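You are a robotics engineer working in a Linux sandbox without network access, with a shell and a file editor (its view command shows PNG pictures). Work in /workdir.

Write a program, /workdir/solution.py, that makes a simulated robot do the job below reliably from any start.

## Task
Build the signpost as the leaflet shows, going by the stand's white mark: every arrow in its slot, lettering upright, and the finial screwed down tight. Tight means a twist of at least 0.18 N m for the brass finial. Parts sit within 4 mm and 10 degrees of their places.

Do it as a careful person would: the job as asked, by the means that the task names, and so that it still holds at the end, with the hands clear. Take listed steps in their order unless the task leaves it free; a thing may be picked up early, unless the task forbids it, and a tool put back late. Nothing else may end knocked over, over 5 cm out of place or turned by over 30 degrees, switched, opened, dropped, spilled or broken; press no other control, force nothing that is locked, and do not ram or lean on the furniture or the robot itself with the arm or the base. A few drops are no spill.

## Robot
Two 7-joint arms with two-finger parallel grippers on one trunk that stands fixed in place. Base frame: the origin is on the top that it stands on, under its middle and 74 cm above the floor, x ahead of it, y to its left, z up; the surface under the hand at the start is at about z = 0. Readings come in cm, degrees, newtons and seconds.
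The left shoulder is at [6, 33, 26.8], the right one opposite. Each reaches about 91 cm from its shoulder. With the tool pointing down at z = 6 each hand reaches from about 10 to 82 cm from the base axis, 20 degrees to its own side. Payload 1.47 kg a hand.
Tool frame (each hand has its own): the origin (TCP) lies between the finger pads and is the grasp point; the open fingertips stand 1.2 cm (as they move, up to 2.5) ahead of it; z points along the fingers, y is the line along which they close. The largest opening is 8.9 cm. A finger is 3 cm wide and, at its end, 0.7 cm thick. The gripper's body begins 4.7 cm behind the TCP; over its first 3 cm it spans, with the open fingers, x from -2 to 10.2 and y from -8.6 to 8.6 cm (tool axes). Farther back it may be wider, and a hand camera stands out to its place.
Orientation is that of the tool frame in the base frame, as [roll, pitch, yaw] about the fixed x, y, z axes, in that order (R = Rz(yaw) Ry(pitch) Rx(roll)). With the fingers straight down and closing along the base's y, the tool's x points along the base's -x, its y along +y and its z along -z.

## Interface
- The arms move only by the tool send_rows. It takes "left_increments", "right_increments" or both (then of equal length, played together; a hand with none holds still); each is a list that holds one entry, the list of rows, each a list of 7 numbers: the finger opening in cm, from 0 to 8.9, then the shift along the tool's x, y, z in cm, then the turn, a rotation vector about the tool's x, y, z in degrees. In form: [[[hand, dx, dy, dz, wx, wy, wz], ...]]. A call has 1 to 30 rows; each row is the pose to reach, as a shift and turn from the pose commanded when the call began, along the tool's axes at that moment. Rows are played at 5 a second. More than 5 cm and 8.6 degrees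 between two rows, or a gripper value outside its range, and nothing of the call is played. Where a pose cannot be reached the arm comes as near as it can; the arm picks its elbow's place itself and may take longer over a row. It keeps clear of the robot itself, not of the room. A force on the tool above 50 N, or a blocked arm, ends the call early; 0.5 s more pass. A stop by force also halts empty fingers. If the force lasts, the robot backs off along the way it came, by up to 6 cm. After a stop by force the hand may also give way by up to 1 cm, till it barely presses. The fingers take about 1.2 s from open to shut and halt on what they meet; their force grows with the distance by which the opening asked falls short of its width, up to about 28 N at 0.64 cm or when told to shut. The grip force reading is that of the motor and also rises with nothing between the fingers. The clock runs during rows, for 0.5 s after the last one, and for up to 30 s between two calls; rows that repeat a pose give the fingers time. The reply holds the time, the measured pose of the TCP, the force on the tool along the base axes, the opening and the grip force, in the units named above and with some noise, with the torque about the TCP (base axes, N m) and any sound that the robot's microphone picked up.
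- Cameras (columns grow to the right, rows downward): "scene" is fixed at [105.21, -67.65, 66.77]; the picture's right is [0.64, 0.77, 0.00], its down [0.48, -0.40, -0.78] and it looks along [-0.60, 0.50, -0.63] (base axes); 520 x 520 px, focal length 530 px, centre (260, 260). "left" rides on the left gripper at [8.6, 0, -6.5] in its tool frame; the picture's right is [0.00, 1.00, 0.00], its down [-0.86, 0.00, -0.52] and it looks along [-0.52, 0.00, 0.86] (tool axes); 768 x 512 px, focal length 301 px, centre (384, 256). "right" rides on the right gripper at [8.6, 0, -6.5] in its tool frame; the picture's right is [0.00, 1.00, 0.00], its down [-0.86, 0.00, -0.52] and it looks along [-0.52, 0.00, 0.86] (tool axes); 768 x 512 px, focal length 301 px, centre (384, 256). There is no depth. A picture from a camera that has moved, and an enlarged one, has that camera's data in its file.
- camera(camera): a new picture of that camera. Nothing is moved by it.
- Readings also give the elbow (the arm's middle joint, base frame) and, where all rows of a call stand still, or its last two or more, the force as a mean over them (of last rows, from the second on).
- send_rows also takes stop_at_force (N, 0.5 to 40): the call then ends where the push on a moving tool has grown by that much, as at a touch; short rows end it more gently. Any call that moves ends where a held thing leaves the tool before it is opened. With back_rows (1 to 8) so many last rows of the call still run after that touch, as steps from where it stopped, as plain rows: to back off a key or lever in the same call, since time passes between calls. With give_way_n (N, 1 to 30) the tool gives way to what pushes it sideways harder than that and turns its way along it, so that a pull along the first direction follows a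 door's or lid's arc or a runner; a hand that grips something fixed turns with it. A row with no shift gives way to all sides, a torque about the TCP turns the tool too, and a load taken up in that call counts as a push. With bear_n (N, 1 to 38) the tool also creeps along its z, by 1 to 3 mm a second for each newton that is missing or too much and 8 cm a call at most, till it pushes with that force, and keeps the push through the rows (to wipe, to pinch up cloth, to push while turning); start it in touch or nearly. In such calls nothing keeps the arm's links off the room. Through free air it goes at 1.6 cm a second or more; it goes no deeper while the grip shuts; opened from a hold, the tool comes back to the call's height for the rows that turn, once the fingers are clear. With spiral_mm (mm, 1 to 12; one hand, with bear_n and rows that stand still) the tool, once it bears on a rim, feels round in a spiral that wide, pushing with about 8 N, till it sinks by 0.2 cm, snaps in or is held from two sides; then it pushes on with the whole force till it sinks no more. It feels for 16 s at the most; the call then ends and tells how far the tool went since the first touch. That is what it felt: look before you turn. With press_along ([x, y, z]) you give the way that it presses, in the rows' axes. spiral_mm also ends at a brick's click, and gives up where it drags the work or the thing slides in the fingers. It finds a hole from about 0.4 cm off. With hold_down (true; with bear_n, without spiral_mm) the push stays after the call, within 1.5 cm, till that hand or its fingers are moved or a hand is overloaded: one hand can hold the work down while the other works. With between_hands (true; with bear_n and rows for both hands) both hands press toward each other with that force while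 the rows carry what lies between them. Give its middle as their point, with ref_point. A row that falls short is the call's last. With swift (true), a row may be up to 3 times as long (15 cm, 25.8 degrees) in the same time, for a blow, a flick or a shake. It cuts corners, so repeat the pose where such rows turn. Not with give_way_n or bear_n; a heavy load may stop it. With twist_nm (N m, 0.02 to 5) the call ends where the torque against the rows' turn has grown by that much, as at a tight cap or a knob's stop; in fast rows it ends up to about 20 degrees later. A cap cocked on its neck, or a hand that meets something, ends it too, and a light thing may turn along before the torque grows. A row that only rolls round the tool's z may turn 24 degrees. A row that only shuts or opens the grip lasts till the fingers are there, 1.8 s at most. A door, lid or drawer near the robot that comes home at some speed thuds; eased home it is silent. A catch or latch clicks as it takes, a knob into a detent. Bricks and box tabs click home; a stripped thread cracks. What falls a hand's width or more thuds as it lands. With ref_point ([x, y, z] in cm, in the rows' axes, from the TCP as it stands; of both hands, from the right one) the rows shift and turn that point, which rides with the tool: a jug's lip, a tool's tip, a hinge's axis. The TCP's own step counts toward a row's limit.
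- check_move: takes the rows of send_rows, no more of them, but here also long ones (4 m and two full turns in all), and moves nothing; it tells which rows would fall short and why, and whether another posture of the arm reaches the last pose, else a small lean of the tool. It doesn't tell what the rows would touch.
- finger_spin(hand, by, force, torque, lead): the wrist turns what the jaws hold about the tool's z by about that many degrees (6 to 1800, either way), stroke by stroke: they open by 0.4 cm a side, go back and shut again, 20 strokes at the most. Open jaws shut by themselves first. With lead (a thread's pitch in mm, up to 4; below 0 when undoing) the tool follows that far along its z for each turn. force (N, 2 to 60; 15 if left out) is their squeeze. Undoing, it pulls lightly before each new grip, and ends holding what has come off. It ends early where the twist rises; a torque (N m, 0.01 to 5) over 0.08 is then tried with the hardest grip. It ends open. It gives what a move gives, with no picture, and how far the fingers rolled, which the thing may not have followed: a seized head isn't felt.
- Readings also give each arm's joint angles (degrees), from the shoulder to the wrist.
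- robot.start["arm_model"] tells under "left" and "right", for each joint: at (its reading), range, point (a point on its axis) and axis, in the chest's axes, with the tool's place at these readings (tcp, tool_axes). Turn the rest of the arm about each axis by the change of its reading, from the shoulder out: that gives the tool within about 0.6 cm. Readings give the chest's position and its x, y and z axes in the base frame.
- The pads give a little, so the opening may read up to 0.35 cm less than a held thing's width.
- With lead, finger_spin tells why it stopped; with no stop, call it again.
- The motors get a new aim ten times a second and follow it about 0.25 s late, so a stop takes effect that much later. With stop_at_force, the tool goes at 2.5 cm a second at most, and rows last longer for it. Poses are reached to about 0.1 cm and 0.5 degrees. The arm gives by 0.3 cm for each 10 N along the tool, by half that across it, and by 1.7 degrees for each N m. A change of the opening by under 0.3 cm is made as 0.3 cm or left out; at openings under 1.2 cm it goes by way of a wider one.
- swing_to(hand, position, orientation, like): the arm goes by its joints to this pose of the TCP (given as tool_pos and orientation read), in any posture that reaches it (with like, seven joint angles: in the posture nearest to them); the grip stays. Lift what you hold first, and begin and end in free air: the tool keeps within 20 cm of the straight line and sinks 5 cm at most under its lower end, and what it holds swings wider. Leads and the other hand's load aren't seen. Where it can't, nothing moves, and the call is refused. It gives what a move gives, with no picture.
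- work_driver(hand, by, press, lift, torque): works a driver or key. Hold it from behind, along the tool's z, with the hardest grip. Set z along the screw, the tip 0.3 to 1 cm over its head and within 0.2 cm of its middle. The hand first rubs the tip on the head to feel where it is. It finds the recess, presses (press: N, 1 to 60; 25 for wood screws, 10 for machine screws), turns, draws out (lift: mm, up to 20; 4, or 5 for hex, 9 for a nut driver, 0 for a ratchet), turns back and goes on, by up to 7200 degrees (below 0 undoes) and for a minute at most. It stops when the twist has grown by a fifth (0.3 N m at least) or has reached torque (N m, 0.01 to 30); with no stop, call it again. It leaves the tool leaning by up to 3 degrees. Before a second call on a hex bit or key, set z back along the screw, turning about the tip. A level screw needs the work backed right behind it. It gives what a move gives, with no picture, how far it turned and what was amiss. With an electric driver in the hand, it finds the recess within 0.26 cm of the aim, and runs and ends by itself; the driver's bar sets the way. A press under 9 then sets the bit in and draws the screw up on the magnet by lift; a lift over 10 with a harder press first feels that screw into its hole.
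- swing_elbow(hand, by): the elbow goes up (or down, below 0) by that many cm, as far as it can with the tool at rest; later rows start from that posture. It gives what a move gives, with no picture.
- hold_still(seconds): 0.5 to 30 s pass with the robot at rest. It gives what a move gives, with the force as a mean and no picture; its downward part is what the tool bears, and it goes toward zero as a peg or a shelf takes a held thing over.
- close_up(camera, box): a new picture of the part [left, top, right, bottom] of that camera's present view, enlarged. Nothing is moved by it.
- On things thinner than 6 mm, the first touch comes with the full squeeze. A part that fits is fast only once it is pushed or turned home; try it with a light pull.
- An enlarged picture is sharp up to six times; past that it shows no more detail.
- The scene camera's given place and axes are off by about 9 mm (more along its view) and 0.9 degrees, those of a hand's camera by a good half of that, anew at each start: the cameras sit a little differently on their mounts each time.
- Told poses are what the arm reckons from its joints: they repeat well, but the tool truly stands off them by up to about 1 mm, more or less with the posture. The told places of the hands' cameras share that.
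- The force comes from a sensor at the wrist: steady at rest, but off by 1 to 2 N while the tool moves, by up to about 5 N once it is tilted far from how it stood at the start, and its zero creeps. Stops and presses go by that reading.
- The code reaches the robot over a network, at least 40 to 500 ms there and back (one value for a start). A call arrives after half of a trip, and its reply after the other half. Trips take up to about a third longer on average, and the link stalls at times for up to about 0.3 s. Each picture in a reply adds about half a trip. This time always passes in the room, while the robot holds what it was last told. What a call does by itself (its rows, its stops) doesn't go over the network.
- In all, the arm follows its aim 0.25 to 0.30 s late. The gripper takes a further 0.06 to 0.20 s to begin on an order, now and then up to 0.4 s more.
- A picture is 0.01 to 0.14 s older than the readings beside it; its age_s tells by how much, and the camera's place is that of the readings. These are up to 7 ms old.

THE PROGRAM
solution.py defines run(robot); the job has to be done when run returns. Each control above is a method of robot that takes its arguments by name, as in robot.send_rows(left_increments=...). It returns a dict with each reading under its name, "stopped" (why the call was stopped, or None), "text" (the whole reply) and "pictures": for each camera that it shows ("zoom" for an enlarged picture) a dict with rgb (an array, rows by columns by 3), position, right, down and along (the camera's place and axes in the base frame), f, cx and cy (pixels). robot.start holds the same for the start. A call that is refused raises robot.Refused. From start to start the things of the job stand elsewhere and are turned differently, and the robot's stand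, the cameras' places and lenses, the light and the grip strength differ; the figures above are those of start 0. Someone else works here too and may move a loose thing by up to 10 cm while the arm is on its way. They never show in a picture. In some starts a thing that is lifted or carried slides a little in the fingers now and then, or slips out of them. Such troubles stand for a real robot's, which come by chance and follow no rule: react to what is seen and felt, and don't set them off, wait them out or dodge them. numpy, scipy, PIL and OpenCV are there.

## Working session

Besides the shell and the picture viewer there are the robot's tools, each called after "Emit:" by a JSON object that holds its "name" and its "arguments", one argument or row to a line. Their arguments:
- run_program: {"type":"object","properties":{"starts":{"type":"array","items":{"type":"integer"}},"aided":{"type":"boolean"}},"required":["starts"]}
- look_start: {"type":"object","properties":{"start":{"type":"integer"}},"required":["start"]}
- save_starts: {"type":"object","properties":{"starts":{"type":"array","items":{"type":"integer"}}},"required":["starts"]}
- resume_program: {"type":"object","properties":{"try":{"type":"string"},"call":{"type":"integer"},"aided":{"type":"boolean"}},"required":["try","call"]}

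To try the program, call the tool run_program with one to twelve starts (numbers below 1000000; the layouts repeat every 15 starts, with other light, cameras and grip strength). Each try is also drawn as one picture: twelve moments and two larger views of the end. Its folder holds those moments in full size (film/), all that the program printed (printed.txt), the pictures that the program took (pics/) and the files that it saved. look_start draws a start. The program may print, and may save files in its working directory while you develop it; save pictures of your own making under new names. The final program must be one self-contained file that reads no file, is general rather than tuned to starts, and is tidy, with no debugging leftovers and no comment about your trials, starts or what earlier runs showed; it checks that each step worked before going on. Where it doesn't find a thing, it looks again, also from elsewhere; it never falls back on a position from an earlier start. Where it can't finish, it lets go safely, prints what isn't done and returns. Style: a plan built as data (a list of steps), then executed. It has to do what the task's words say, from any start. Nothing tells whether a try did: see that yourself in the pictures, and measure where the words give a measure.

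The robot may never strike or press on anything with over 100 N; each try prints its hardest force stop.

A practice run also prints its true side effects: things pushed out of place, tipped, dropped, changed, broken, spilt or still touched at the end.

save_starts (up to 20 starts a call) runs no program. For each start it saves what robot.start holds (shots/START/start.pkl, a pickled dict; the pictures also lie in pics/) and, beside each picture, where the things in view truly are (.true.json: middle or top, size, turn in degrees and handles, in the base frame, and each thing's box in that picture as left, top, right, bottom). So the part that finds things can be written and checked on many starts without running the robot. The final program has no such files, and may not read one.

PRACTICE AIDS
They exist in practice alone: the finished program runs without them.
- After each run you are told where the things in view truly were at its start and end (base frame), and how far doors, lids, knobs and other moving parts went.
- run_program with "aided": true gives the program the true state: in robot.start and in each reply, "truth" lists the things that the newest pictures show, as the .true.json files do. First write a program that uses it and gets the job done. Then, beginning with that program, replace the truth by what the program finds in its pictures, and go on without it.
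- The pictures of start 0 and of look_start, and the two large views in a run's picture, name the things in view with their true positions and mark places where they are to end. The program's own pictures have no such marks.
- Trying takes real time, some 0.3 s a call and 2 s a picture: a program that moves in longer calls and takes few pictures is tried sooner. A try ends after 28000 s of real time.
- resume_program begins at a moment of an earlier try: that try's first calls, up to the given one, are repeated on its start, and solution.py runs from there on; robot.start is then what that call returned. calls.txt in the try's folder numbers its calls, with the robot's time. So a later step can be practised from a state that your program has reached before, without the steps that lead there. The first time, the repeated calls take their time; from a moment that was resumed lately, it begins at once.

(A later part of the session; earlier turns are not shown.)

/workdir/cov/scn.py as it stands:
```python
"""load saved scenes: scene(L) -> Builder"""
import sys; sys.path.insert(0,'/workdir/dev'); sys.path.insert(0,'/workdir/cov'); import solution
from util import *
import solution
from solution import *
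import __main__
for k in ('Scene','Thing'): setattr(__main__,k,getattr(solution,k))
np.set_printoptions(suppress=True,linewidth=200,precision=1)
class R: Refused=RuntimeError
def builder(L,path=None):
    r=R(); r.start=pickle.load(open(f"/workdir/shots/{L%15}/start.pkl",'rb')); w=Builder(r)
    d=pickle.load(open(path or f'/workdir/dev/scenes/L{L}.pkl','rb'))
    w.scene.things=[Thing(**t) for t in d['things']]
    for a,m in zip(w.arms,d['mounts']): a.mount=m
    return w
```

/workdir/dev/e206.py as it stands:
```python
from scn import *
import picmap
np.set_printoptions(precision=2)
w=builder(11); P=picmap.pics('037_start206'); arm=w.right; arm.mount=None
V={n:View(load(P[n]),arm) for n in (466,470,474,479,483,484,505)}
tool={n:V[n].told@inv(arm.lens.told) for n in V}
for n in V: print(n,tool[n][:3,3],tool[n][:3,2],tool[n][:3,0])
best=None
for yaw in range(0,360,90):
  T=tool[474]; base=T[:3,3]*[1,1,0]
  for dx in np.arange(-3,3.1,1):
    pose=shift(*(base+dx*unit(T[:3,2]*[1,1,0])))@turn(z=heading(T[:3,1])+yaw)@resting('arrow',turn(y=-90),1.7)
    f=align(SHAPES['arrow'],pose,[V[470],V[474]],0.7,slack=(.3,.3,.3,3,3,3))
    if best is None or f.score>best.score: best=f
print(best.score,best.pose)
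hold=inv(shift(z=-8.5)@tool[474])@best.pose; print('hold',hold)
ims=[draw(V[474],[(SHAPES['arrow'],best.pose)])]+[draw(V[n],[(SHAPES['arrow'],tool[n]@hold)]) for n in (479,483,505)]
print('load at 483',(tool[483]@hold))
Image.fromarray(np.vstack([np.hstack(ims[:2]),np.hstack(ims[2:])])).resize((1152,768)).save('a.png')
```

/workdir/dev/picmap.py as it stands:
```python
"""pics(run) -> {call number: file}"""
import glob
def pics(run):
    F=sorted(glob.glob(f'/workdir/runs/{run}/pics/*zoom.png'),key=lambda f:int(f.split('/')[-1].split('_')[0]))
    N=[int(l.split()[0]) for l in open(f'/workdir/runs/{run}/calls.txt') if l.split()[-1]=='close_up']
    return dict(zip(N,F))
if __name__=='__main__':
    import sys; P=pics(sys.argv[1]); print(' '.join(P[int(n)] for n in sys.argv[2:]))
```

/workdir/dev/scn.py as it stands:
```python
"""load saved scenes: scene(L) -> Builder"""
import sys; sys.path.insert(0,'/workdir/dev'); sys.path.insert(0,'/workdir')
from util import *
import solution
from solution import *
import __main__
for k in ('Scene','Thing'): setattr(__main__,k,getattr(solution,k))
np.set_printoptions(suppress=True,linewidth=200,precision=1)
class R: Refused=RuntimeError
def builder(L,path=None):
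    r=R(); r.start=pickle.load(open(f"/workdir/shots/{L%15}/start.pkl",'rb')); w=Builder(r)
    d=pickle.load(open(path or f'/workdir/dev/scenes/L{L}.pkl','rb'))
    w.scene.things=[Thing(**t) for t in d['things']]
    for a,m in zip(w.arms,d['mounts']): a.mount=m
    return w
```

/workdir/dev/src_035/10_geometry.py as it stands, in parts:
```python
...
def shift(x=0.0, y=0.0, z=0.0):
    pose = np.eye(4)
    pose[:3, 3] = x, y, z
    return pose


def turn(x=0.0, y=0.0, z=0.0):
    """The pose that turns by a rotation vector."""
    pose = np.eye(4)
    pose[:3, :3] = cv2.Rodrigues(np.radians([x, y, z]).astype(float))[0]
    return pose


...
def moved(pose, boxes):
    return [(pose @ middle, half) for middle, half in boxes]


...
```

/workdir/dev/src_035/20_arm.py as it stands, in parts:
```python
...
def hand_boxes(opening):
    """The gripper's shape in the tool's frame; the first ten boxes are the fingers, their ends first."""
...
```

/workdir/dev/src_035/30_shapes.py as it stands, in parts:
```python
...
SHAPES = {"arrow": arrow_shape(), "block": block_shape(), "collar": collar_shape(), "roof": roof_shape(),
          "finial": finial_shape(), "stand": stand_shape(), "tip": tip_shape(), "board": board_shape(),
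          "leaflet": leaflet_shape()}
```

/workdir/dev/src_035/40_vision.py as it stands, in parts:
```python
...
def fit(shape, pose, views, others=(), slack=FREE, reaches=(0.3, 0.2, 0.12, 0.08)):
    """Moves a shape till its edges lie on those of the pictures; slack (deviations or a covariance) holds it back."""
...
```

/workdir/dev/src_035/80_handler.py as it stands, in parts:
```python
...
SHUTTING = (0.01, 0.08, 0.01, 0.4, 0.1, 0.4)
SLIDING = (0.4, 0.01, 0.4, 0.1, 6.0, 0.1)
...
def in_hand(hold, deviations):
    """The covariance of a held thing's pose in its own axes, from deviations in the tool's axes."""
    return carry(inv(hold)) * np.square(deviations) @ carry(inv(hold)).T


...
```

View /workdir/dev/a.png

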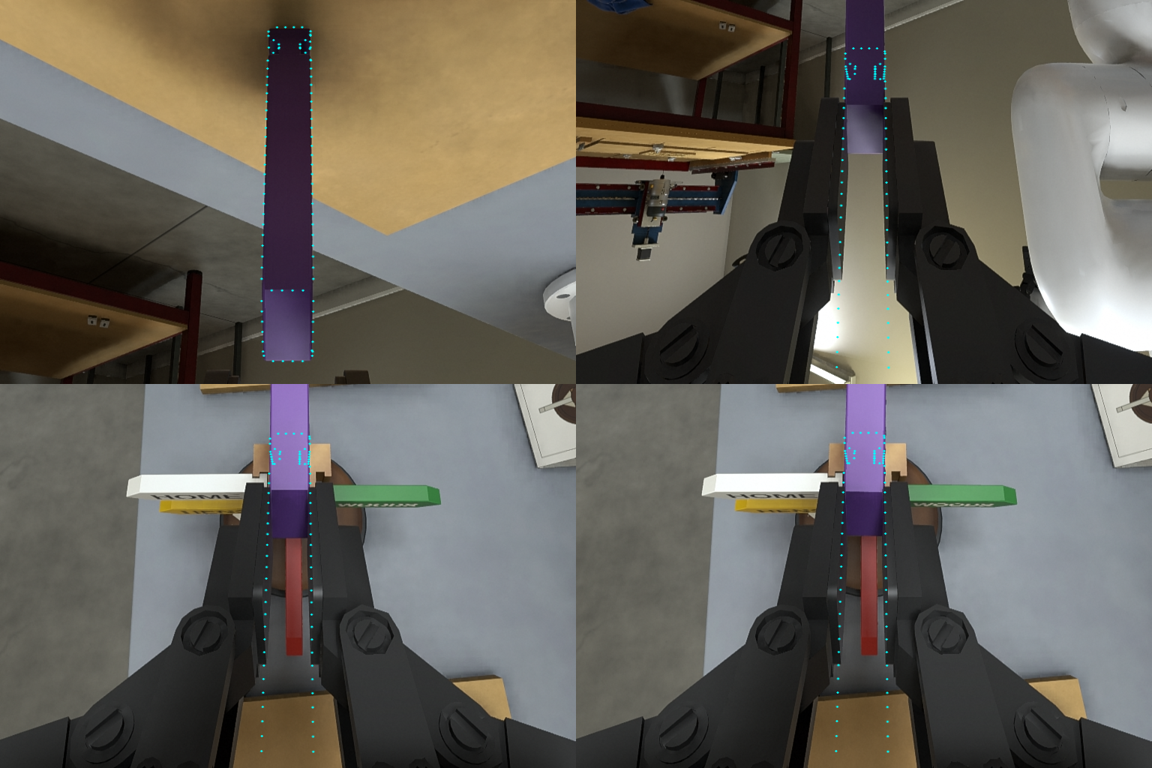

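```bash
cd /workdir; cat runs/03[0-6]_start*/log.txt 2>/dev/null | grep "^hold" | python3 -c "
import sys,re,collections,numpy as np
D=collections.defaultdict(list)
for l in sys.stdin:
    m=re.match(r'hold (.*?) (\d) ([\d.]+) (\d+) \[.*loose ([\d.]+)',l)
    k=m[1].split()[-1] if 'black' not in m[1] else 'black'
    D[k].append((max(float(m[3]),float(m[5])),int(m[4])))
for k,v in D.items():
    v=sorted(v); print(k,len(v),v[:14])
"; cd dev; cat >> e206.py <<'E'
for n in (479,483):
    v=V[n]; v.blinds=moved(tool[n],hand_boxes(1.2)[:10]); v.swell=.03
    h=shift(y=.12)@hold; doubt=in_hand(h,SHUTTING)+np.diag([.05,.05,.05,.5,.5,.5])**2
    f=fit(SHAPES['arrow'],tool[n]@h,[v],(),doubt,(0.2,0.12,0.08,0.06)); print(n,'prior',f.score,f.count)
    t0=time.time()
    for s in np.arange(0,7,.5):
        r=[fit(SHAPES['arrow'],tool[n]@turn(y=t)@h@shift(-s),[v],(),doubt+in_hand(h,SLIDING),(0.4,0.25,0.15,0.1,0.06)) for t in (-24,-12,0,12,24)]
        print(s,[(round(g.score,2),g.count) for g in r])
    print(time.time()-t0); break
E
python3 e206.py | tail -16
```

```text
collar 143 [(0.66, 117), (0.72, 104), (0.73, 124), (0.77, 104), (0.77, 122), (0.77, 124), (0.78, 68), (0.78, 86), (0.79, 37), (0.79, 52), (0.79, 106), (0.8, 36), (0.8, 115), (0.8, 117)]
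block 512 [(0.76, 150), (0.76, 226), (0.76, 270), (0.77, 224), (0.78, 168), (0.78, 170), (0.78, 170), (0.78, 176), (0.78, 178), (0.79, 142), (0.79, 148), (0.79, 170), (0.79, 204), (0.79, 217)]
arrow 1086 [(0.54, 160), (0.56, 93), (0.57, 101), (0.58, 131), (0.59, 98), (0.6, 31), (0.6, 100), (0.61, 110), (0.62, 98), (0.63, 95), (0.63, 124), (0.64, 112), (0.65, 102), (0.66, 106)]
black 134 [(0.68, 112), (0.7, 58), (0.7, 61), (0.7, 113), (0.72, 26), (0.72, 49), (0.72, 137), (0.73, 73), (0.73, 76), (0.74, 34), (0.74, 61), (0.74, 70), (0.74, 90), (0.75, 37)]
roof 115 [(0.66, 92), (0.66, 101), (0.67, 94), (0.67, 101), (0.67, 101), (0.69, 94), (0.69, 96), (0.69, 101), (0.7, 94), (0.7, 96), (0.7, 96), (0.7, 100), (0.7, 100), (0.71, 94)]
finial 152 [(0.41, 63), (0.49, 64), (0.65, 80), (0.67, 80), (0.68, 80), (0.7, 80), (0.71, 64), (0.74, 63), (0.75, 59), (0.75, 80), (0.76, 59), (0.76, 79), (0.77, 54), (0.77, 54)]
479 prior 0.4157314121361908 61
0.0 [(0.58, 49), (0.46, 56), (0.4, 55), (0.35, 54), (0.32, 60)]
0.5 [(0.47, 51), (0.43, 60), (0.39, 76), (0.36, 61), (0.36, 63)]
1.0 [(0.42, 61), (0.42, 62), (0.38, 78), (0.4, 74), (0.38, 64)]
1.5 [(0.48, 82), (0.4, 76), (0.37, 75), (0.4, 89), (0.43, 58)]
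2.0 [(0.47, 86), (0.48, 88), (0.42, 80), (0.46, 79), (0.56, 55)]
2.5 [(0.49, 94), (0.47, 83), (0.58, 67), (0.66, 49), (0.6, 45)]
3.0 [(0.52, 125), (0.59, 78), (0.66, 51), (0.65, 46), (0.62, 45)]
3.5 [(0.58, 96), (0.65, 48), (0.66, 50), (0.64, 44), (0.62, 42)]
4.0 [(0.67, 79), (0.66, 47), (0.66, 46), (0.64, 42), (0.64, 40)]
4.5 [(0.62, 55), (0.65, 45), (0.69, 47), (0.8, 40), (0.79, 39)]
5.0 [(0.65, 48), (0.7, 42), (0.76, 40), (0.8, 40), (0.79, 39)]
5.5 [(0.6, 48), (0.69, 42), (0.7, 37), (0.72, 37), (0.81, 34)]
6.0 [(0.54, 47), (0.65, 42), (0.72, 37), (0.83, 35), (0.84, 35)]
6.5 [(0.59, 47), (0.64, 40), (0.87, 36), (0.79, 34), (0.69, 35)]
0.43006443977355957
```

```bash
cd /workdir && wc -l dev/src/*.py && cat dev/ed.py && cat dev/build.sh && cat dev/e206.py
```

```text
    11 dev/src/00_head.py
   139 dev/src/10_geometry.py
   329 dev/src/20_arm.py
   182 dev/src/30_shapes.py
   178 dev/src/40_vision.py
   226 dev/src/45_search.py
    58 dev/src/48_lettering.py
   149 dev/src/50_scene.py
   402 dev/src/60_planner.py
    56 dev/src/65_plan.py
   170 dev/src/70_worker.py
   193 dev/src/80_handler.py
   310 dev/src/85_builder.py
     8 dev/src/90_run.py
  2411 total
import glob
def F(n): return glob.glob(f'/workdir/dev/src/{n}_*.py')[0]
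def sub(n,a,b,new):
    p=F(n); s=open(p).read(); i=s.index(a); j=s.index(b,i+1) if b else len(s); open(p,'w').write(s[:i]+new+s[j:])
def rep(n,a,b):
    p=F(n); s=open(p).read(); assert a in s,a; open(p,'w').write(s.replace(a,b))
#!/bin/bash
# build.sh [test file that overrides run]
cd /workdir
: > solution.py
first=1
for f in dev/src/*.py "$@"; do
  [ $first = 1 ] || printf '\n\n' >> solution.py
  first=0; cat $f >> solution.py
done
python3 -m py_compile solution.py && wc -l solution.py
from scn import *
import picmap
np.set_printoptions(precision=2)
w=builder(11); P=picmap.pics('037_start206'); arm=w.right; arm.mount=None
V={n:View(load(P[n]),arm) for n in (466,470,474,479,483,484,505)}
tool={n:V[n].told@inv(arm.lens.told) for n in V}
for n in V: print(n,tool[n][:3,3],tool[n][:3,2],tool[n][:3,0])
best=None
for yaw in range(0,360,90):
  T=tool[474]; base=T[:3,3]*[1,1,0]
  for dx in np.arange(-3,3.1,1):
    pose=shift(*(base+dx*unit(T[:3,2]*[1,1,0])))@turn(z=heading(T[:3,1])+yaw)@resting('arrow',turn(y=-90),1.7)
    f=align(SHAPES['arrow'],pose,[V[470],V[474]],0.7,slack=(.3,.3,.3,3,3,3))
    if best is None or f.score>best.score: best=f
print(best.score,best.pose)
hold=inv(shift(z=-8.5)@tool[474])@best.pose; print('hold',hold)
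ims=[draw(V[474],[(SHAPES['arrow'],best.pose)])]+[draw(V[n],[(SHAPES['arrow'],tool[n]@hold)]) for n in (479,483,505)]
print('load at 483',(tool[483]@hold))
Image.fromarray(np.vstack([np.hstack(ims[:2]),np.hstack(ims[2:])])).resize((1152,768)).save('a.png')
for n in (479,483):
    v=V[n]; v.blinds=moved(tool[n],hand_boxes(1.2)[:10]); v.swell=.03
    h=shift(y=.12)@hold; doubt=in_hand(h,SHUTTING)+np.diag([.05,.05,.05,.5,.5,.5])**2
    f=fit(SHAPES['arrow'],tool[n]@h,[v],(),doubt,(0.2,0.12,0.08,0.06)); print(n,'prior',f.score,f.count)
    t0=time.time()
    for s in np.arange(0,7,.5):
        r=[fit(SHAPES['arrow'],tool[n]@turn(y=t)@h@shift(-s),[v],(),doubt+in_hand(h,SLIDING),(0.4,0.25,0.15,0.1,0.06)) for t in (-24,-12,0,12,24)]
        print(s,[(round(g.score,2),g.count) for g in r])
    print(time.time()-t0); break
```

```bash
cd /workdir && cp dev/final_v2.py solution.py && cat dev/src/80_handler.py
```

```text
# ---------------------------------------------------------------- taking parts up and setting them down

GUARD = {"stop_at_force": 7}                        # among the things, every move ends at a touch
FEEL = {"stop_at_force": 3, "stride": 0.1}          # a slow move that is meant to touch
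HOVER = 0.9                                         # how far above its place a part is lined up
# How far a part may move in the tool's frame as the fingers shut on it, and when it slides between them.
SHUTTING = (0.01, 0.08, 0.01, 0.4, 0.1, 0.4)
SLIDING = (0.4, 0.01, 0.4, 0.1, 6.0, 0.1)
PROOF = 15                                          # how many more edge points must fit to show that it has slid


def in_hand(hold, deviations):
    """The covariance of a held thing's pose in its own axes, from deviations in the tool's axes."""
    return carry(inv(hold)) * np.square(deviations) @ carry(inv(hold)).T


class Handler(Worker):
    """Grasps, carries and releases parts, and checks each of these."""

    def __init__(self, robot):
        super().__init__(robot)
        self.barred = []        # the arms and tool poses that have failed
        self.missed = []        # the spots at which a thing has been missed

    def planner(self, thing):
        return Planner(self.arms, self.scene, thing, self.barred)

    def check_scene(self, view):
        """Makes sure that the things in a view are still where they were, or were found again when missed."""
        scene = self.scene
        for thing in scene.loose("stand", *PARTS):
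            if thing is not view.camera.load:
                found = scene.follow_stand([view]) if thing is scene.stand else scene.confirm(thing, [view], 0.3)
                if found.count > 50 and found.score < 0.55:
                    log("LOW", thing, thing.at, round(found.score, 2), found.count)
                if found.count > 50 and found.score < 0.4 and all(norm(thing.at - at) > 0.4 for at in self.missed):
                    self.missed.append(thing.at)
                    raise Astray(f"the {thing} is not where it was")

    def side_views(self, arm):
        """The fixed camera's view of the load, if that is by the stand and in sight."""
        thing, pose, lens = arm.load, arm.load_pose, self.fixed.lens
        lens.blinds = arm.bulk(arm.joints, round(arm.opening, 1))
        if (self.fixed.mount is None or norm(pose[:3, 3] - self.scene.stand.at - 16 * UP) > 14
                or lens.sees(apply(pose, thing.shape.hull), self.scene.blinds(pose, thing)).mean() < 0.3):
            return []
        view = self.fixed.zoom(pose[:3, 3], 16)
        view.blinds, view.wobble = lens.blinds, 0.0006
        return [view]

    def check_hold(self, arm, view=None):
        """Measures how the load sits in the fingers."""
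        thing, (hold, doubt) = arm.load, arm.taken
        if not arm.grips_load:
            raise Astray(f"the {thing} is no longer in the fingers")
        views = [view or arm.picture(arm.load_pose[:3, 3], 17), *self.side_views(arm)]
        views[0].load, views[0].swell = [], 0.03
        others = self.scene.blinds(arm.load_pose, thing)
        found = fit(thing.shape, arm.pose @ hold, views, others, doubt, (0.2, 0.12, 0.08, 0.06))
        slack, reaches, slid = doubt + in_hand(hold, SLIDING), (0.4, 0.25, 0.15, 0.1, 0.06), found
        for x, z, tilt in itertools.product((0, -0.6, 0.6), (0, 0.5, -0.5, 1.0), (0, -12, 12)):
            start = arm.pose @ shift(x, 0, z + 1) @ turn(y=tilt) @ shift(z=-1) @ hold
            other = fit(thing.shape, start, views, others, slack, reaches)
            slid = other if other.score > slid.score + 0.02 else slid
            if slid.score > 0.68:
                break
        log("hold", thing, len(views), round(found.score, 2), found.count, to_step(inv(arm.pose) @ found.pose @ inv(hold)),
            "loose", round(slid.score, 2), to_step(inv(arm.pose) @ slid.pose @ inv(hold)))
        record(self, arm, views, others)
        if slid.score > 0.6 and (slid.score - found.score) * slid.count > PROOF:
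            log("SLID")
            found = slid
            arm.taken = inv(arm.pose) @ found.pose, found.doubt + in_hand(hold, SHUTTING)
        if found.count > 2 * PROOF:
            arm.hold = inv(arm.pose) @ found.pose
        views[0].load, views[0].swell = moved(arm.load_pose, thing.shape.bulk), arm.lens.swell

    def approach(self, arm, route):
        """Brings the hand to the high end of a route."""
        self.barred.append((arm, route.tool))
        if not self.travel(arm, route.high, route.joints):
            raise Replan(f"the {arm.name} arm can't get over {route.tool[:3, 3].round()}")
        self.barred.pop()
        arm.route = route

    def vet(self, arm):
        """Makes sure that the arm, with its fingers as they are, can follow its route down."""
        route = arm.route
        if not arm.can_go(route.above, route.near, route.tool):
            self.barred.append((arm, route.tool))
            raise Replan(f"the {arm.name} arm can't get to {route.tool[:3, 3].round()}")

    def rise(self, arm):
        """Draws the hand straight up, and on into the free air by the way that it came."""
        low = apply(arm.aim, arm.outline())[:, 2].min()
        if not self.scene.stand and low < SAFE + 9:
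            arm.go(shift(z=SAFE + 10 - low) @ arm.aim, **GUARD)
        elif arm.route and low < SAFE - 1:
            arm.go(shift(z=max(arm.route.above[2, 3] - arm.aim[2, 3], 0)) @ arm.aim, arm.route.high, **GUARD)
        arm.route = None

    def reach_for(self, thing, leg):
        """Brings the hand near to a part, after a last close look; returns the part's fit and the tool's pose on it."""
        arm, route, thing.sure = leg.arm, leg.route, False
        arm.set_grip(WIDE)
        self.approach(arm, route)
        views = [arm.picture(thing.at, 60)]
        self.check_scene(views[0])
        arm.set_grip(leg.width + leg.spare)
        self.vet(arm)
        self.barred.append((arm, route.tool))
        arm.go(route.above, **GUARD)
        views.append(arm.picture(thing.at, 16))
        found = self.scene.confirm(thing, views)
        log("sight", thing, round(found.score, 2), found.count, to_step(inv(thing.pose) @ found.pose))
        if found.score < 0.5:
            raise Astray(f"the {thing} is not where it was")
        correction, thing.pose = found.pose @ inv(thing.pose), found.pose
        arm.go(correction @ route.near, **GUARD)
        return found, correction @ route.tool

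    def fetch(self, thing, leg):
        """Takes a part up."""
        arm = leg.arm
        found, tool = self.reach_for(thing, leg)
        near = arm.aim
        arm.go(tool, **GUARD)
        arm.set_grip(0)
        arm.hold, arm.span = inv(arm.pose) @ tool @ leg.hold, leg.width
        log("grip", arm.opening, leg.width, arm.reading("grasp_force"))
        if not arm.grips_load:
            arm.set_grip(leg.width + leg.spare)
            raise Astray(f"the fingers missed the {thing}")
        self.barred.pop()
        thing.sure = True
        arm.load, arm.taken = thing, (arm.hold, found.doubt + in_hand(arm.hold, SHUTTING))
        arm.go(near, leg.route.above, leg.route.high, stride=2)
        self.check_hold(arm)

    def push(self, thing, leg):
        """Pushes a part along with a finger, and looks where it has come to lie."""
        arm, run = leg.arm, leg.stage[:3, 3] - thing.at
        arm.go(self.reach_for(thing, leg)[1], **GUARD)
        arm.move(shift(*run + 0.6 * unit(run)) @ arm.aim, stride=0.25, stop_at_force=5)
        thing.pose = shift(*run) @ thing.pose
        arm.go(shift(*-0.4 * unit(run)) @ arm.aim)
        self.rise(arm)
        self.survey()

    def is_caught(self, arm, way):
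        """Tries the load with a light pull that way."""
        start = arm.aim
        caught = arm.move(shift(*0.5 * way) @ start, **FEEL)
        log("PULLED", bool(caught), to_step(inv(start) @ arm.pose))
        arm.go(start)
        return bool(caught)

    def let_go(self, arm):
        """Opens the fingers, draws the hand up, and returns the fit of the part as it has come to rest."""
        thing, thing.pose = arm.load, arm.load_pose
        arm.set_grip(arm.span + SPARE)
        arm.load = None
        arm.go(shift(z=arm.route.above[2, 3] - arm.aim[2, 3]) @ arm.aim, **GUARD)
        found = self.scene.confirm(thing, [arm.picture(thing.at, 16)], 0.3)
        log("left", thing, round(found.score, 2), found.count, to_step(inv(thing.pose) @ found.pose))
        self.rise(arm)
        return found

    def set_down(self, arm, poses):
        """Sets the load down on the table or a board, in the best of the poses."""
        thing = arm.load
        route = self.planner(thing).way_down(arm, poses)
        if route is None:
            raise Trouble(f"there is no way to set the {thing} down")
        pose = route.tool @ arm.hold
        self.approach(arm, route)
        self.vet(arm)
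        self.check_scene(arm.picture(pose[:3, 3], 60))
        arm.go(route.above, route.near, **GUARD)
        self.check_hold(arm)
        arm.go(shift(z=HOVER) @ pose @ inv(arm.hold), **GUARD)
        if not arm.move(shift(z=-2.5 * HOVER) @ arm.aim, **FEEL):
            raise Astray(f"the {thing} finds nothing to stand on")
        found = self.let_go(arm)
        if found.score < 0.5:
            raise Astray(f"the {thing} did not stay as it was set down")
        thing.pose = found.pose

    def put_aside(self, arm):
        """Sets the load down in a free place, or else where it was taken from."""
        planner = self.planner(arm.load)
        poses = [pose for pose, _ in planner.stagings()]
        self.set_down(arm, poses if planner.way_down(arm, poses) else [arm.load.pose])
```

```bash
cd /workdir && cat dev/src/85_builder.py dev/src/90_run.py
```

```text
# ---------------------------------------------------------------- building the signpost

TIGHT = 0.18                # the least twist (N m) of a tight finial,
FIRM = 0.27                 # and the twist that it is turned to
PATIENCE = 24               # the weight of the troubles after which a step is given up


def nearest_alike(kind, pose, to):
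    """Of the poses that look the same as this one, the one that is turned least from another."""
    return max((pose @ alike for alike in SYMMETRIES[kind]), key=lambda twin: np.sum(twin[:3, :3] * to[:3, :3]))


class Builder(Handler):
    """Puts the parts in their places, step by step."""

    def sighting_poses(self, arm, planner, over, socket):
        """Two poses beside the one over the socket, from which the camera sees the socket well."""
        points = np.r_[skin(hand_boxes(arm.span), 0.8), apply(arm.hold, skin(arm.load.shape.bulk, 0.5))]
        blinds = hand_boxes(arm.span)[:10] + moved(arm.hold, arm.load.shape.bulk)
        sight, counts = unit(apply(over, CAMERA_AT) - apply(socket.pose, socket.shape.hull).mean(0)), {}
        for way in range(0, 360, 30):
            path = np.array([shift(*share * 4.5 * level(way)) @ over for share in np.linspace(0, 1, 6)])
            if planner.relief.margins(path, points).min() > 1:
                counts[way] = len(arm.lens.outline(socket.shape, inv(path[-1]) @ socket.pose, blinds)[0])

        def merit(ways):
            return min(map(counts.get, ways)) * norm(np.cross(level(ways[0]) - level(ways[1]), sight)) ** 0.5

        ways = max(itertools.combinations(counts, 2), key=merit, default=counts)
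        return [shift(*4.5 * level(way)) @ over for way in ways]

    def sight(self, arm, opening):
        """A view of an opening and the load, which also tells how the load sits."""
        middle = arm.load_pose[:3, 3]
        view = arm.picture(0.6 * opening + 0.4 * middle, 12 + 1.4 * norm(middle - opening))
        self.check_hold(arm, view)
        return view

    def find_seat(self, arm, step, socket, views):
        """Fits the post's tip, or the block that takes an arrow; returns the load's place by it."""
        stand, slotted = self.scene.stand, step.kind == "arrow"
        others = self.scene.blinds(socket.pose, arm.load, socket, stand)
        others += moved(stand.pose, stand.shape.solids) if slotted else []
        slack, reaches = (0.2, 0.2, 0.04, 0.1, 0.1, 2 if slotted else 0.2), (0.25, 0.15, 0.1, 0.06)
        found = fit(socket.shape, socket.pose, views, others, slack, reaches)
        if found.score < 0.65:
            log("WIDER", round(found.score, 2))
            wider = align(socket.shape, socket.pose, views, 0.7, others, slack=slack, reaches=reaches)
            found = max(found, wider, key=lambda each: each.score)
        log("socket", round(found.score, 2), found.count, to_step(inv(socket.pose) @ found.pose))
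        if found.score < 0.45:
            raise Astray("the stand is not where it was")
        frame = nearest_alike("block", found.pose, stand.pose) @ shift(z=-step.block_height * slotted)
        seat = nearest_alike(step.kind, frame @ step.seat, arm.load_pose)
        return shift(*seat[:3, 3]) @ upright(seat)

    def line_up(self, arm, step):
        """Brings the load just over its opening, and looks at that from both sides; returns the socket and views."""
        thing, scene, planner = arm.load, self.scene, self.planner(arm.load)
        route = planner.way_down(arm, [scene.stand.pose @ step.seat])
        if route is None:
            self.barred.append((arm, scene.stand.pose @ step.seat @ inv(arm.hold)))
            raise Stuck(f"the {thing} can't be put in its place as it is held")
        seat = inv(scene.stand.pose) @ route.tool @ arm.hold
        self.approach(arm, route)
        self.vet(arm)
        self.check_hold(arm)
        self.check_scene(arm.picture(scene.stand.at + 10 * UP, 45))
        socket, seat = Thing("tip", scene.stand.pose), scene.stand.pose @ seat
        if step.kind == "arrow":
            socket = min(scene.all("block"), key=lambda block: norm(block.at - scene.stand.at - step.height * UP))
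        over = shift(z=step.entry + (3.3 if step.kind in ("collar", "block") else 1.5)) @ seat @ inv(arm.hold)
        arm.go(over, **GUARD)
        views = []
        for pose in self.sighting_poses(arm, planner, over, socket):
            arm.go(over, pose)
            views.append(self.sight(arm, apply(seat, step.lead) + step.entry * UP))
        arm.go(over)
        return socket, views

    def touch_down(self, arm, step, socket, views):
        """Lowers the load from over its opening to well within it; returns its place, and whether it met anything."""
        seat = self.find_seat(arm, step, socket, views)
        arm.go(shift(z=step.entry + 1.5 * HOVER) @ seat @ inv(arm.hold), stride=1, **GUARD)
        views.append(self.sight(arm, apply(arm.load_pose, step.lead)))
        seat = self.find_seat(arm, step, socket, views)
        arm.go(shift(z=step.entry + HOVER) @ seat @ inv(arm.hold), stride=0.5, **GUARD)
        met = arm.move(shift(z=-HOVER - 1.1) @ arm.aim, **FEEL)
        if met:
            log("RIM", to_step(inv(shift(z=step.entry) @ seat) @ arm.load_pose), arm.reading("ft_force"))
        return seat, bool(met)

    def feel_in(self, arm, force, radius):
        """Bears down and feels round; a load that stays on the rim may turn in the fingers by that."""
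        hold = arm.hold
        arm.feel_down(force, radius)
        self.check_hold(arm)
        if apart(hold, arm.hold)[1] > 5:
            raise Replan(f"the {arm.load} has turned in the fingers")

    def enter(self, arm, step):
        """Gets the load onto the post or into its slot, feeling round where it meets the rim; returns its place."""
        socket, views = self.line_up(arm, step)
        for radius in (2.5, 3.5, 4.5):
            seat, met = self.touch_down(arm, step, socket, views)
            if not met:
                return seat
            height = arm.pose[2, 3]
            self.feel_in(arm, 5, radius)
            log("FELT", to_step(inv(seat) @ arm.load_pose), arm.reading("ft_force"))
            if arm.pose[2, 3] < height - 0.5 and step.gap(arm.load_pose, seat) < step.entry - 0.6:
                return seat
            arm.go(shift(z=1.5 * HOVER) @ arm.aim, stride=0.5)
        raise Stuck(f"the {arm.load} won't go into its place")

    def insert(self, arm, step):
        """Slides the load down the post, or its slot, till it rests in its place; a jam is eased by turning it."""
        seat, slotted = self.enter(arm, step), step.kind == "arrow"

        def left():
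            return step.gap(arm.load_pose, seat)

        for jams in range(6):
            if left() < 2.5 or not arm.move(shift(z=HOVER - left()) @ arm.aim, **GUARD):
                arm.move(shift(z=-max(left(), 0) - 0.7) @ arm.aim, **FEEL)
            log("SEATED", to_step(inv(seat) @ arm.load_pose), arm.reading("ft_force"), arm.reading("wrist_torque"))
            if not -0.4 < left() < 0.25:
                self.check_hold(arm)
            if left() < 0.25 + 0.1 * jams:
                break
            pose = arm.load_pose
            eased = upright(pose) @ turn(y=-min(1 + jams, 3) * slotted) @ inv(pose)
            eased[:3, 3] = 0
            arm.move(about(apply(pose, step.lead + UP), eased) @ arm.aim)
            self.feel_in(arm, 6 + jams, 2.5)
            log("FELT", to_step(inv(seat) @ arm.load_pose), arm.reading("ft_force"))
        doubtful = slotted and not -0.4 < left() < 0.25
        if left() > 0.8 or slant(inv(seat) @ arm.load_pose) > 9 or (doubtful and not self.is_caught(arm, seat[:3, 0])):
            raise Stuck(f"the {arm.load} does not come to rest in its place")
        if slotted:
            self.straighten(arm, step, seat)

    def straighten(self, arm, step, seat):
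        """Turns a seated arrow, within its play, till it points exactly its way from the post."""
        post, pose = apply(seat, [-ARROW_OUT, 0, 0]), arm.load_pose
        way = self.scene.stand.pose @ step.seat
        aside = (post - pose[:3, 3]) @ way[:3, 1] * way[:3, 1]
        turning = turn(z=heading(way[:3, :3].T @ pose[:3, 0]))
        goal = shift(*aside) @ about(pose[:3, 3], inv(turning)) @ arm.aim
        if arm.move(goal, **FEEL):
            arm.move(goal, **FEEL)
        log("STRAIGHT", aside @ way[:3, 1], to_step(turning)[5], to_step(inv(goal) @ arm.pose), arm.reading("ft_force"))

    def start_thread(self, arm, step):
        """Gives the finial its first turn on the stud, and tries it with a light pull."""
        socket, views = self.line_up(arm, step)
        _, met = self.touch_down(arm, step, socket, views)
        if met:
            start, room = arm.aim, min(arm.limits[6, 1] - 15 - arm.joints[6], 260)
            arm.move(*[shift(z=-0.06 - PITCH * angle / 360) @ about(arm.load_pose[:3, 3], turn(z=-angle)) @ start
                       for angle in np.linspace(0, room, 38)])
            log("TURNED", room, arm.load_pose[:3, 3], arm.reading("ft_force"))
        if not (met and self.is_caught(arm, UP)):
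            raise Stuck("the finial doesn't take the thread")

    def twist(self, arm):
        """Turns the finial with the hardest grip; returns the twist that it bears."""
        def torque():
            return arm.reading("wrist_torque")[2]

        zero = np.mean([arm.set_grip(arm.grip) or torque() for _ in range(5)])
        start, twists = arm.aim, []
        arm.set_grip(0)
        while len(twists) < 14 and np.mean([0, 0, *twists][-2:]) < FIRM:
            arm.move(arm.aim @ turn(z=1.5))
            twists.append(torque() - zero)
        arm.set_grip(arm.span + SPARE)
        arm.go(start)
        log("TWISTS", np.array(twists))
        return max(np.mean(twists[-2:]) * (len(twists) < 14), np.mean(twists[-8:]))

    def screw(self, arm, step):
        """Screws the finial down and tight."""
        self.start_thread(arm, step)
        for _ in range(7):
            stopped = arm.spin(1000, FIRM)
            log("SPUN", stopped, arm.load_pose[2, 3], arm.reading("ft_force"))
            if stopped or arm.load_pose[2, 3] < step.height - 0.2:
                twist = self.twist(arm)
                print(f"the finial bears a twist of {twist:.2f} N m")
                if twist >= TIGHT:
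                    return
        print("not done: the finial is not tight")

    def mount(self, arm, step):
        """Puts the load in its place on the stand, and sees that it sits there."""
        thing = arm.load
        (self.screw if step.kind == "finial" else self.insert)(arm, step)
        thing.seat = step.seat
        found = self.let_go(arm)
        thing.pose = self.scene.stand.pose @ step.seat
        if not self.shows_seated(step, found):
            self.scene.things.remove(thing)
            if not self.find_seated(step):
                raise Astray(f"the {thing} is not in its place")

    def shows_seated(self, step, found):
        """Whether a part's fit shows it in its place."""
        seat = nearest_alike(step.kind, self.scene.stand.pose @ step.seat, found.pose)
        distance, angle = norm(apply(seat, step.lead) - apply(found.pose, step.lead)), slant(inv(seat) @ found.pose)
        log("accept", round(found.score, 2), round(distance, 2), round(angle, 1))
        return found.score > 0.55 and distance < 0.38 and angle < 9

    def find_seated(self, step):
        """Looks from two sides whether a part that is lacking sits in its place, and if so counts it as mounted."""
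        scene = self.scene
        self.ready(self.right)
        thing = Thing(step.kind, scene.stand.pose @ step.seat, colour=step.colour, seat=step.seat)
        views = self.close_views(thing, [])
        if views:
            scene.follow_stand(views)
            thing.pose = scene.stand.pose @ step.seat
            if self.shows_seated(step, scene.confirm(thing, views, 0.3)):
                scene.things.append(thing)
        return thing in scene.things

    def next_leg(self, step):
        """The part for a step, and its next carry."""
        scene = self.scene
        things = [thing for thing in scene.loose(step.kind) if thing.colour == step.colour]
        if not things:
            raise Astray(f"no {step.name} is to be seen")
        for thing in sorted(things, key=lambda thing: norm(thing.at - scene.stand.at)):
            planner = self.planner(thing)
            leg = planner.next_leg(scene.stand.pose @ step.seat)
            log("====", step, thing.at, planner.cost, leg and (leg.arm.name, leg.pushed, leg.stage is not None))
            if leg:
                return thing, leg
        raise Astray(f"there is no way to take hold of the {step.name}")

    def is_done(self, step):
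        return any(thing.seat is not None and norm(thing.seat[:3, 3] - step.seat[:3, 3]) < 1
                   for thing in self.scene.all(step.kind))

    def perform(self, step):
        """Brings a part to its place, setting it down on the way where it needs a new grasp."""
        for arm in self.arms:
            if arm.load:
                self.ready(arm)
                self.mount(arm, step)
        for _ in range(7):
            if self.is_done(step):
                return
            thing, leg = self.next_leg(step)
            self.ready(leg.arm)
            if leg.pushed:
                self.push(thing, leg)
                continue
            self.fetch(thing, leg)
            if leg.stage is None:
                self.mount(leg.arm, step)
            else:
                self.set_down(leg.arm, [leg.stage])
        raise Trouble(f"the {step.name} is getting no nearer to its place")

    def recover(self, step, trouble):
        """Gets the hands clear after a trouble, and the scene up to date."""
        for arm in self.arms:
            lost = arm.load and not arm.grips_load
            if lost:
                self.scene.things.remove(arm.load)
                arm.load = None
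            self.rise(arm)
            if lost:
                self.find_seated(step)
        if not isinstance(trouble, (Replan, Stuck)):
            self.survey()
            if self.scene.lacking(step.kind) and not self.is_done(step):
                self.find_seated(step)
        for arm in self.arms:
            if arm.load and isinstance(trouble, Stuck):
                self.ready(arm)
                self.put_aside(arm)

    def achieve(self, step, trouble=None):
        """Performs a step, and tries again where something goes wrong; tells whether it is done."""
        patience = PATIENCE
        while patience > 0:
            try:
                if trouble:
                    self.recover(step, trouble)
                self.perform(step)
                return True
            except self.mishaps as new:
                trouble, patience = new, patience - getattr(new, "weight", Trouble.weight)
                print(f"{step}: {trouble}")
                log("TROUBLE", step, trouble)
        return False

    def finish(self):
        """Sets down what is still held, and takes the hands away."""
        for arm in self.arms:
            try:
                self.rise(arm)
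                if arm.load and arm.grips_load:
                    self.ready(arm)
                    self.put_aside(arm)
                self.park(arm)
            except self.mishaps as trouble:
                print(trouble)
def run(robot):
    builder, plan = Builder(robot), make_plan()
    trouble = Astray("nothing has been seen yet")
    while plan and builder.achieve(plan[0], trouble):
        plan, trouble = plan[1:], None
    builder.finish()
    for step in plan:
        print(f"not done: {step}")
```

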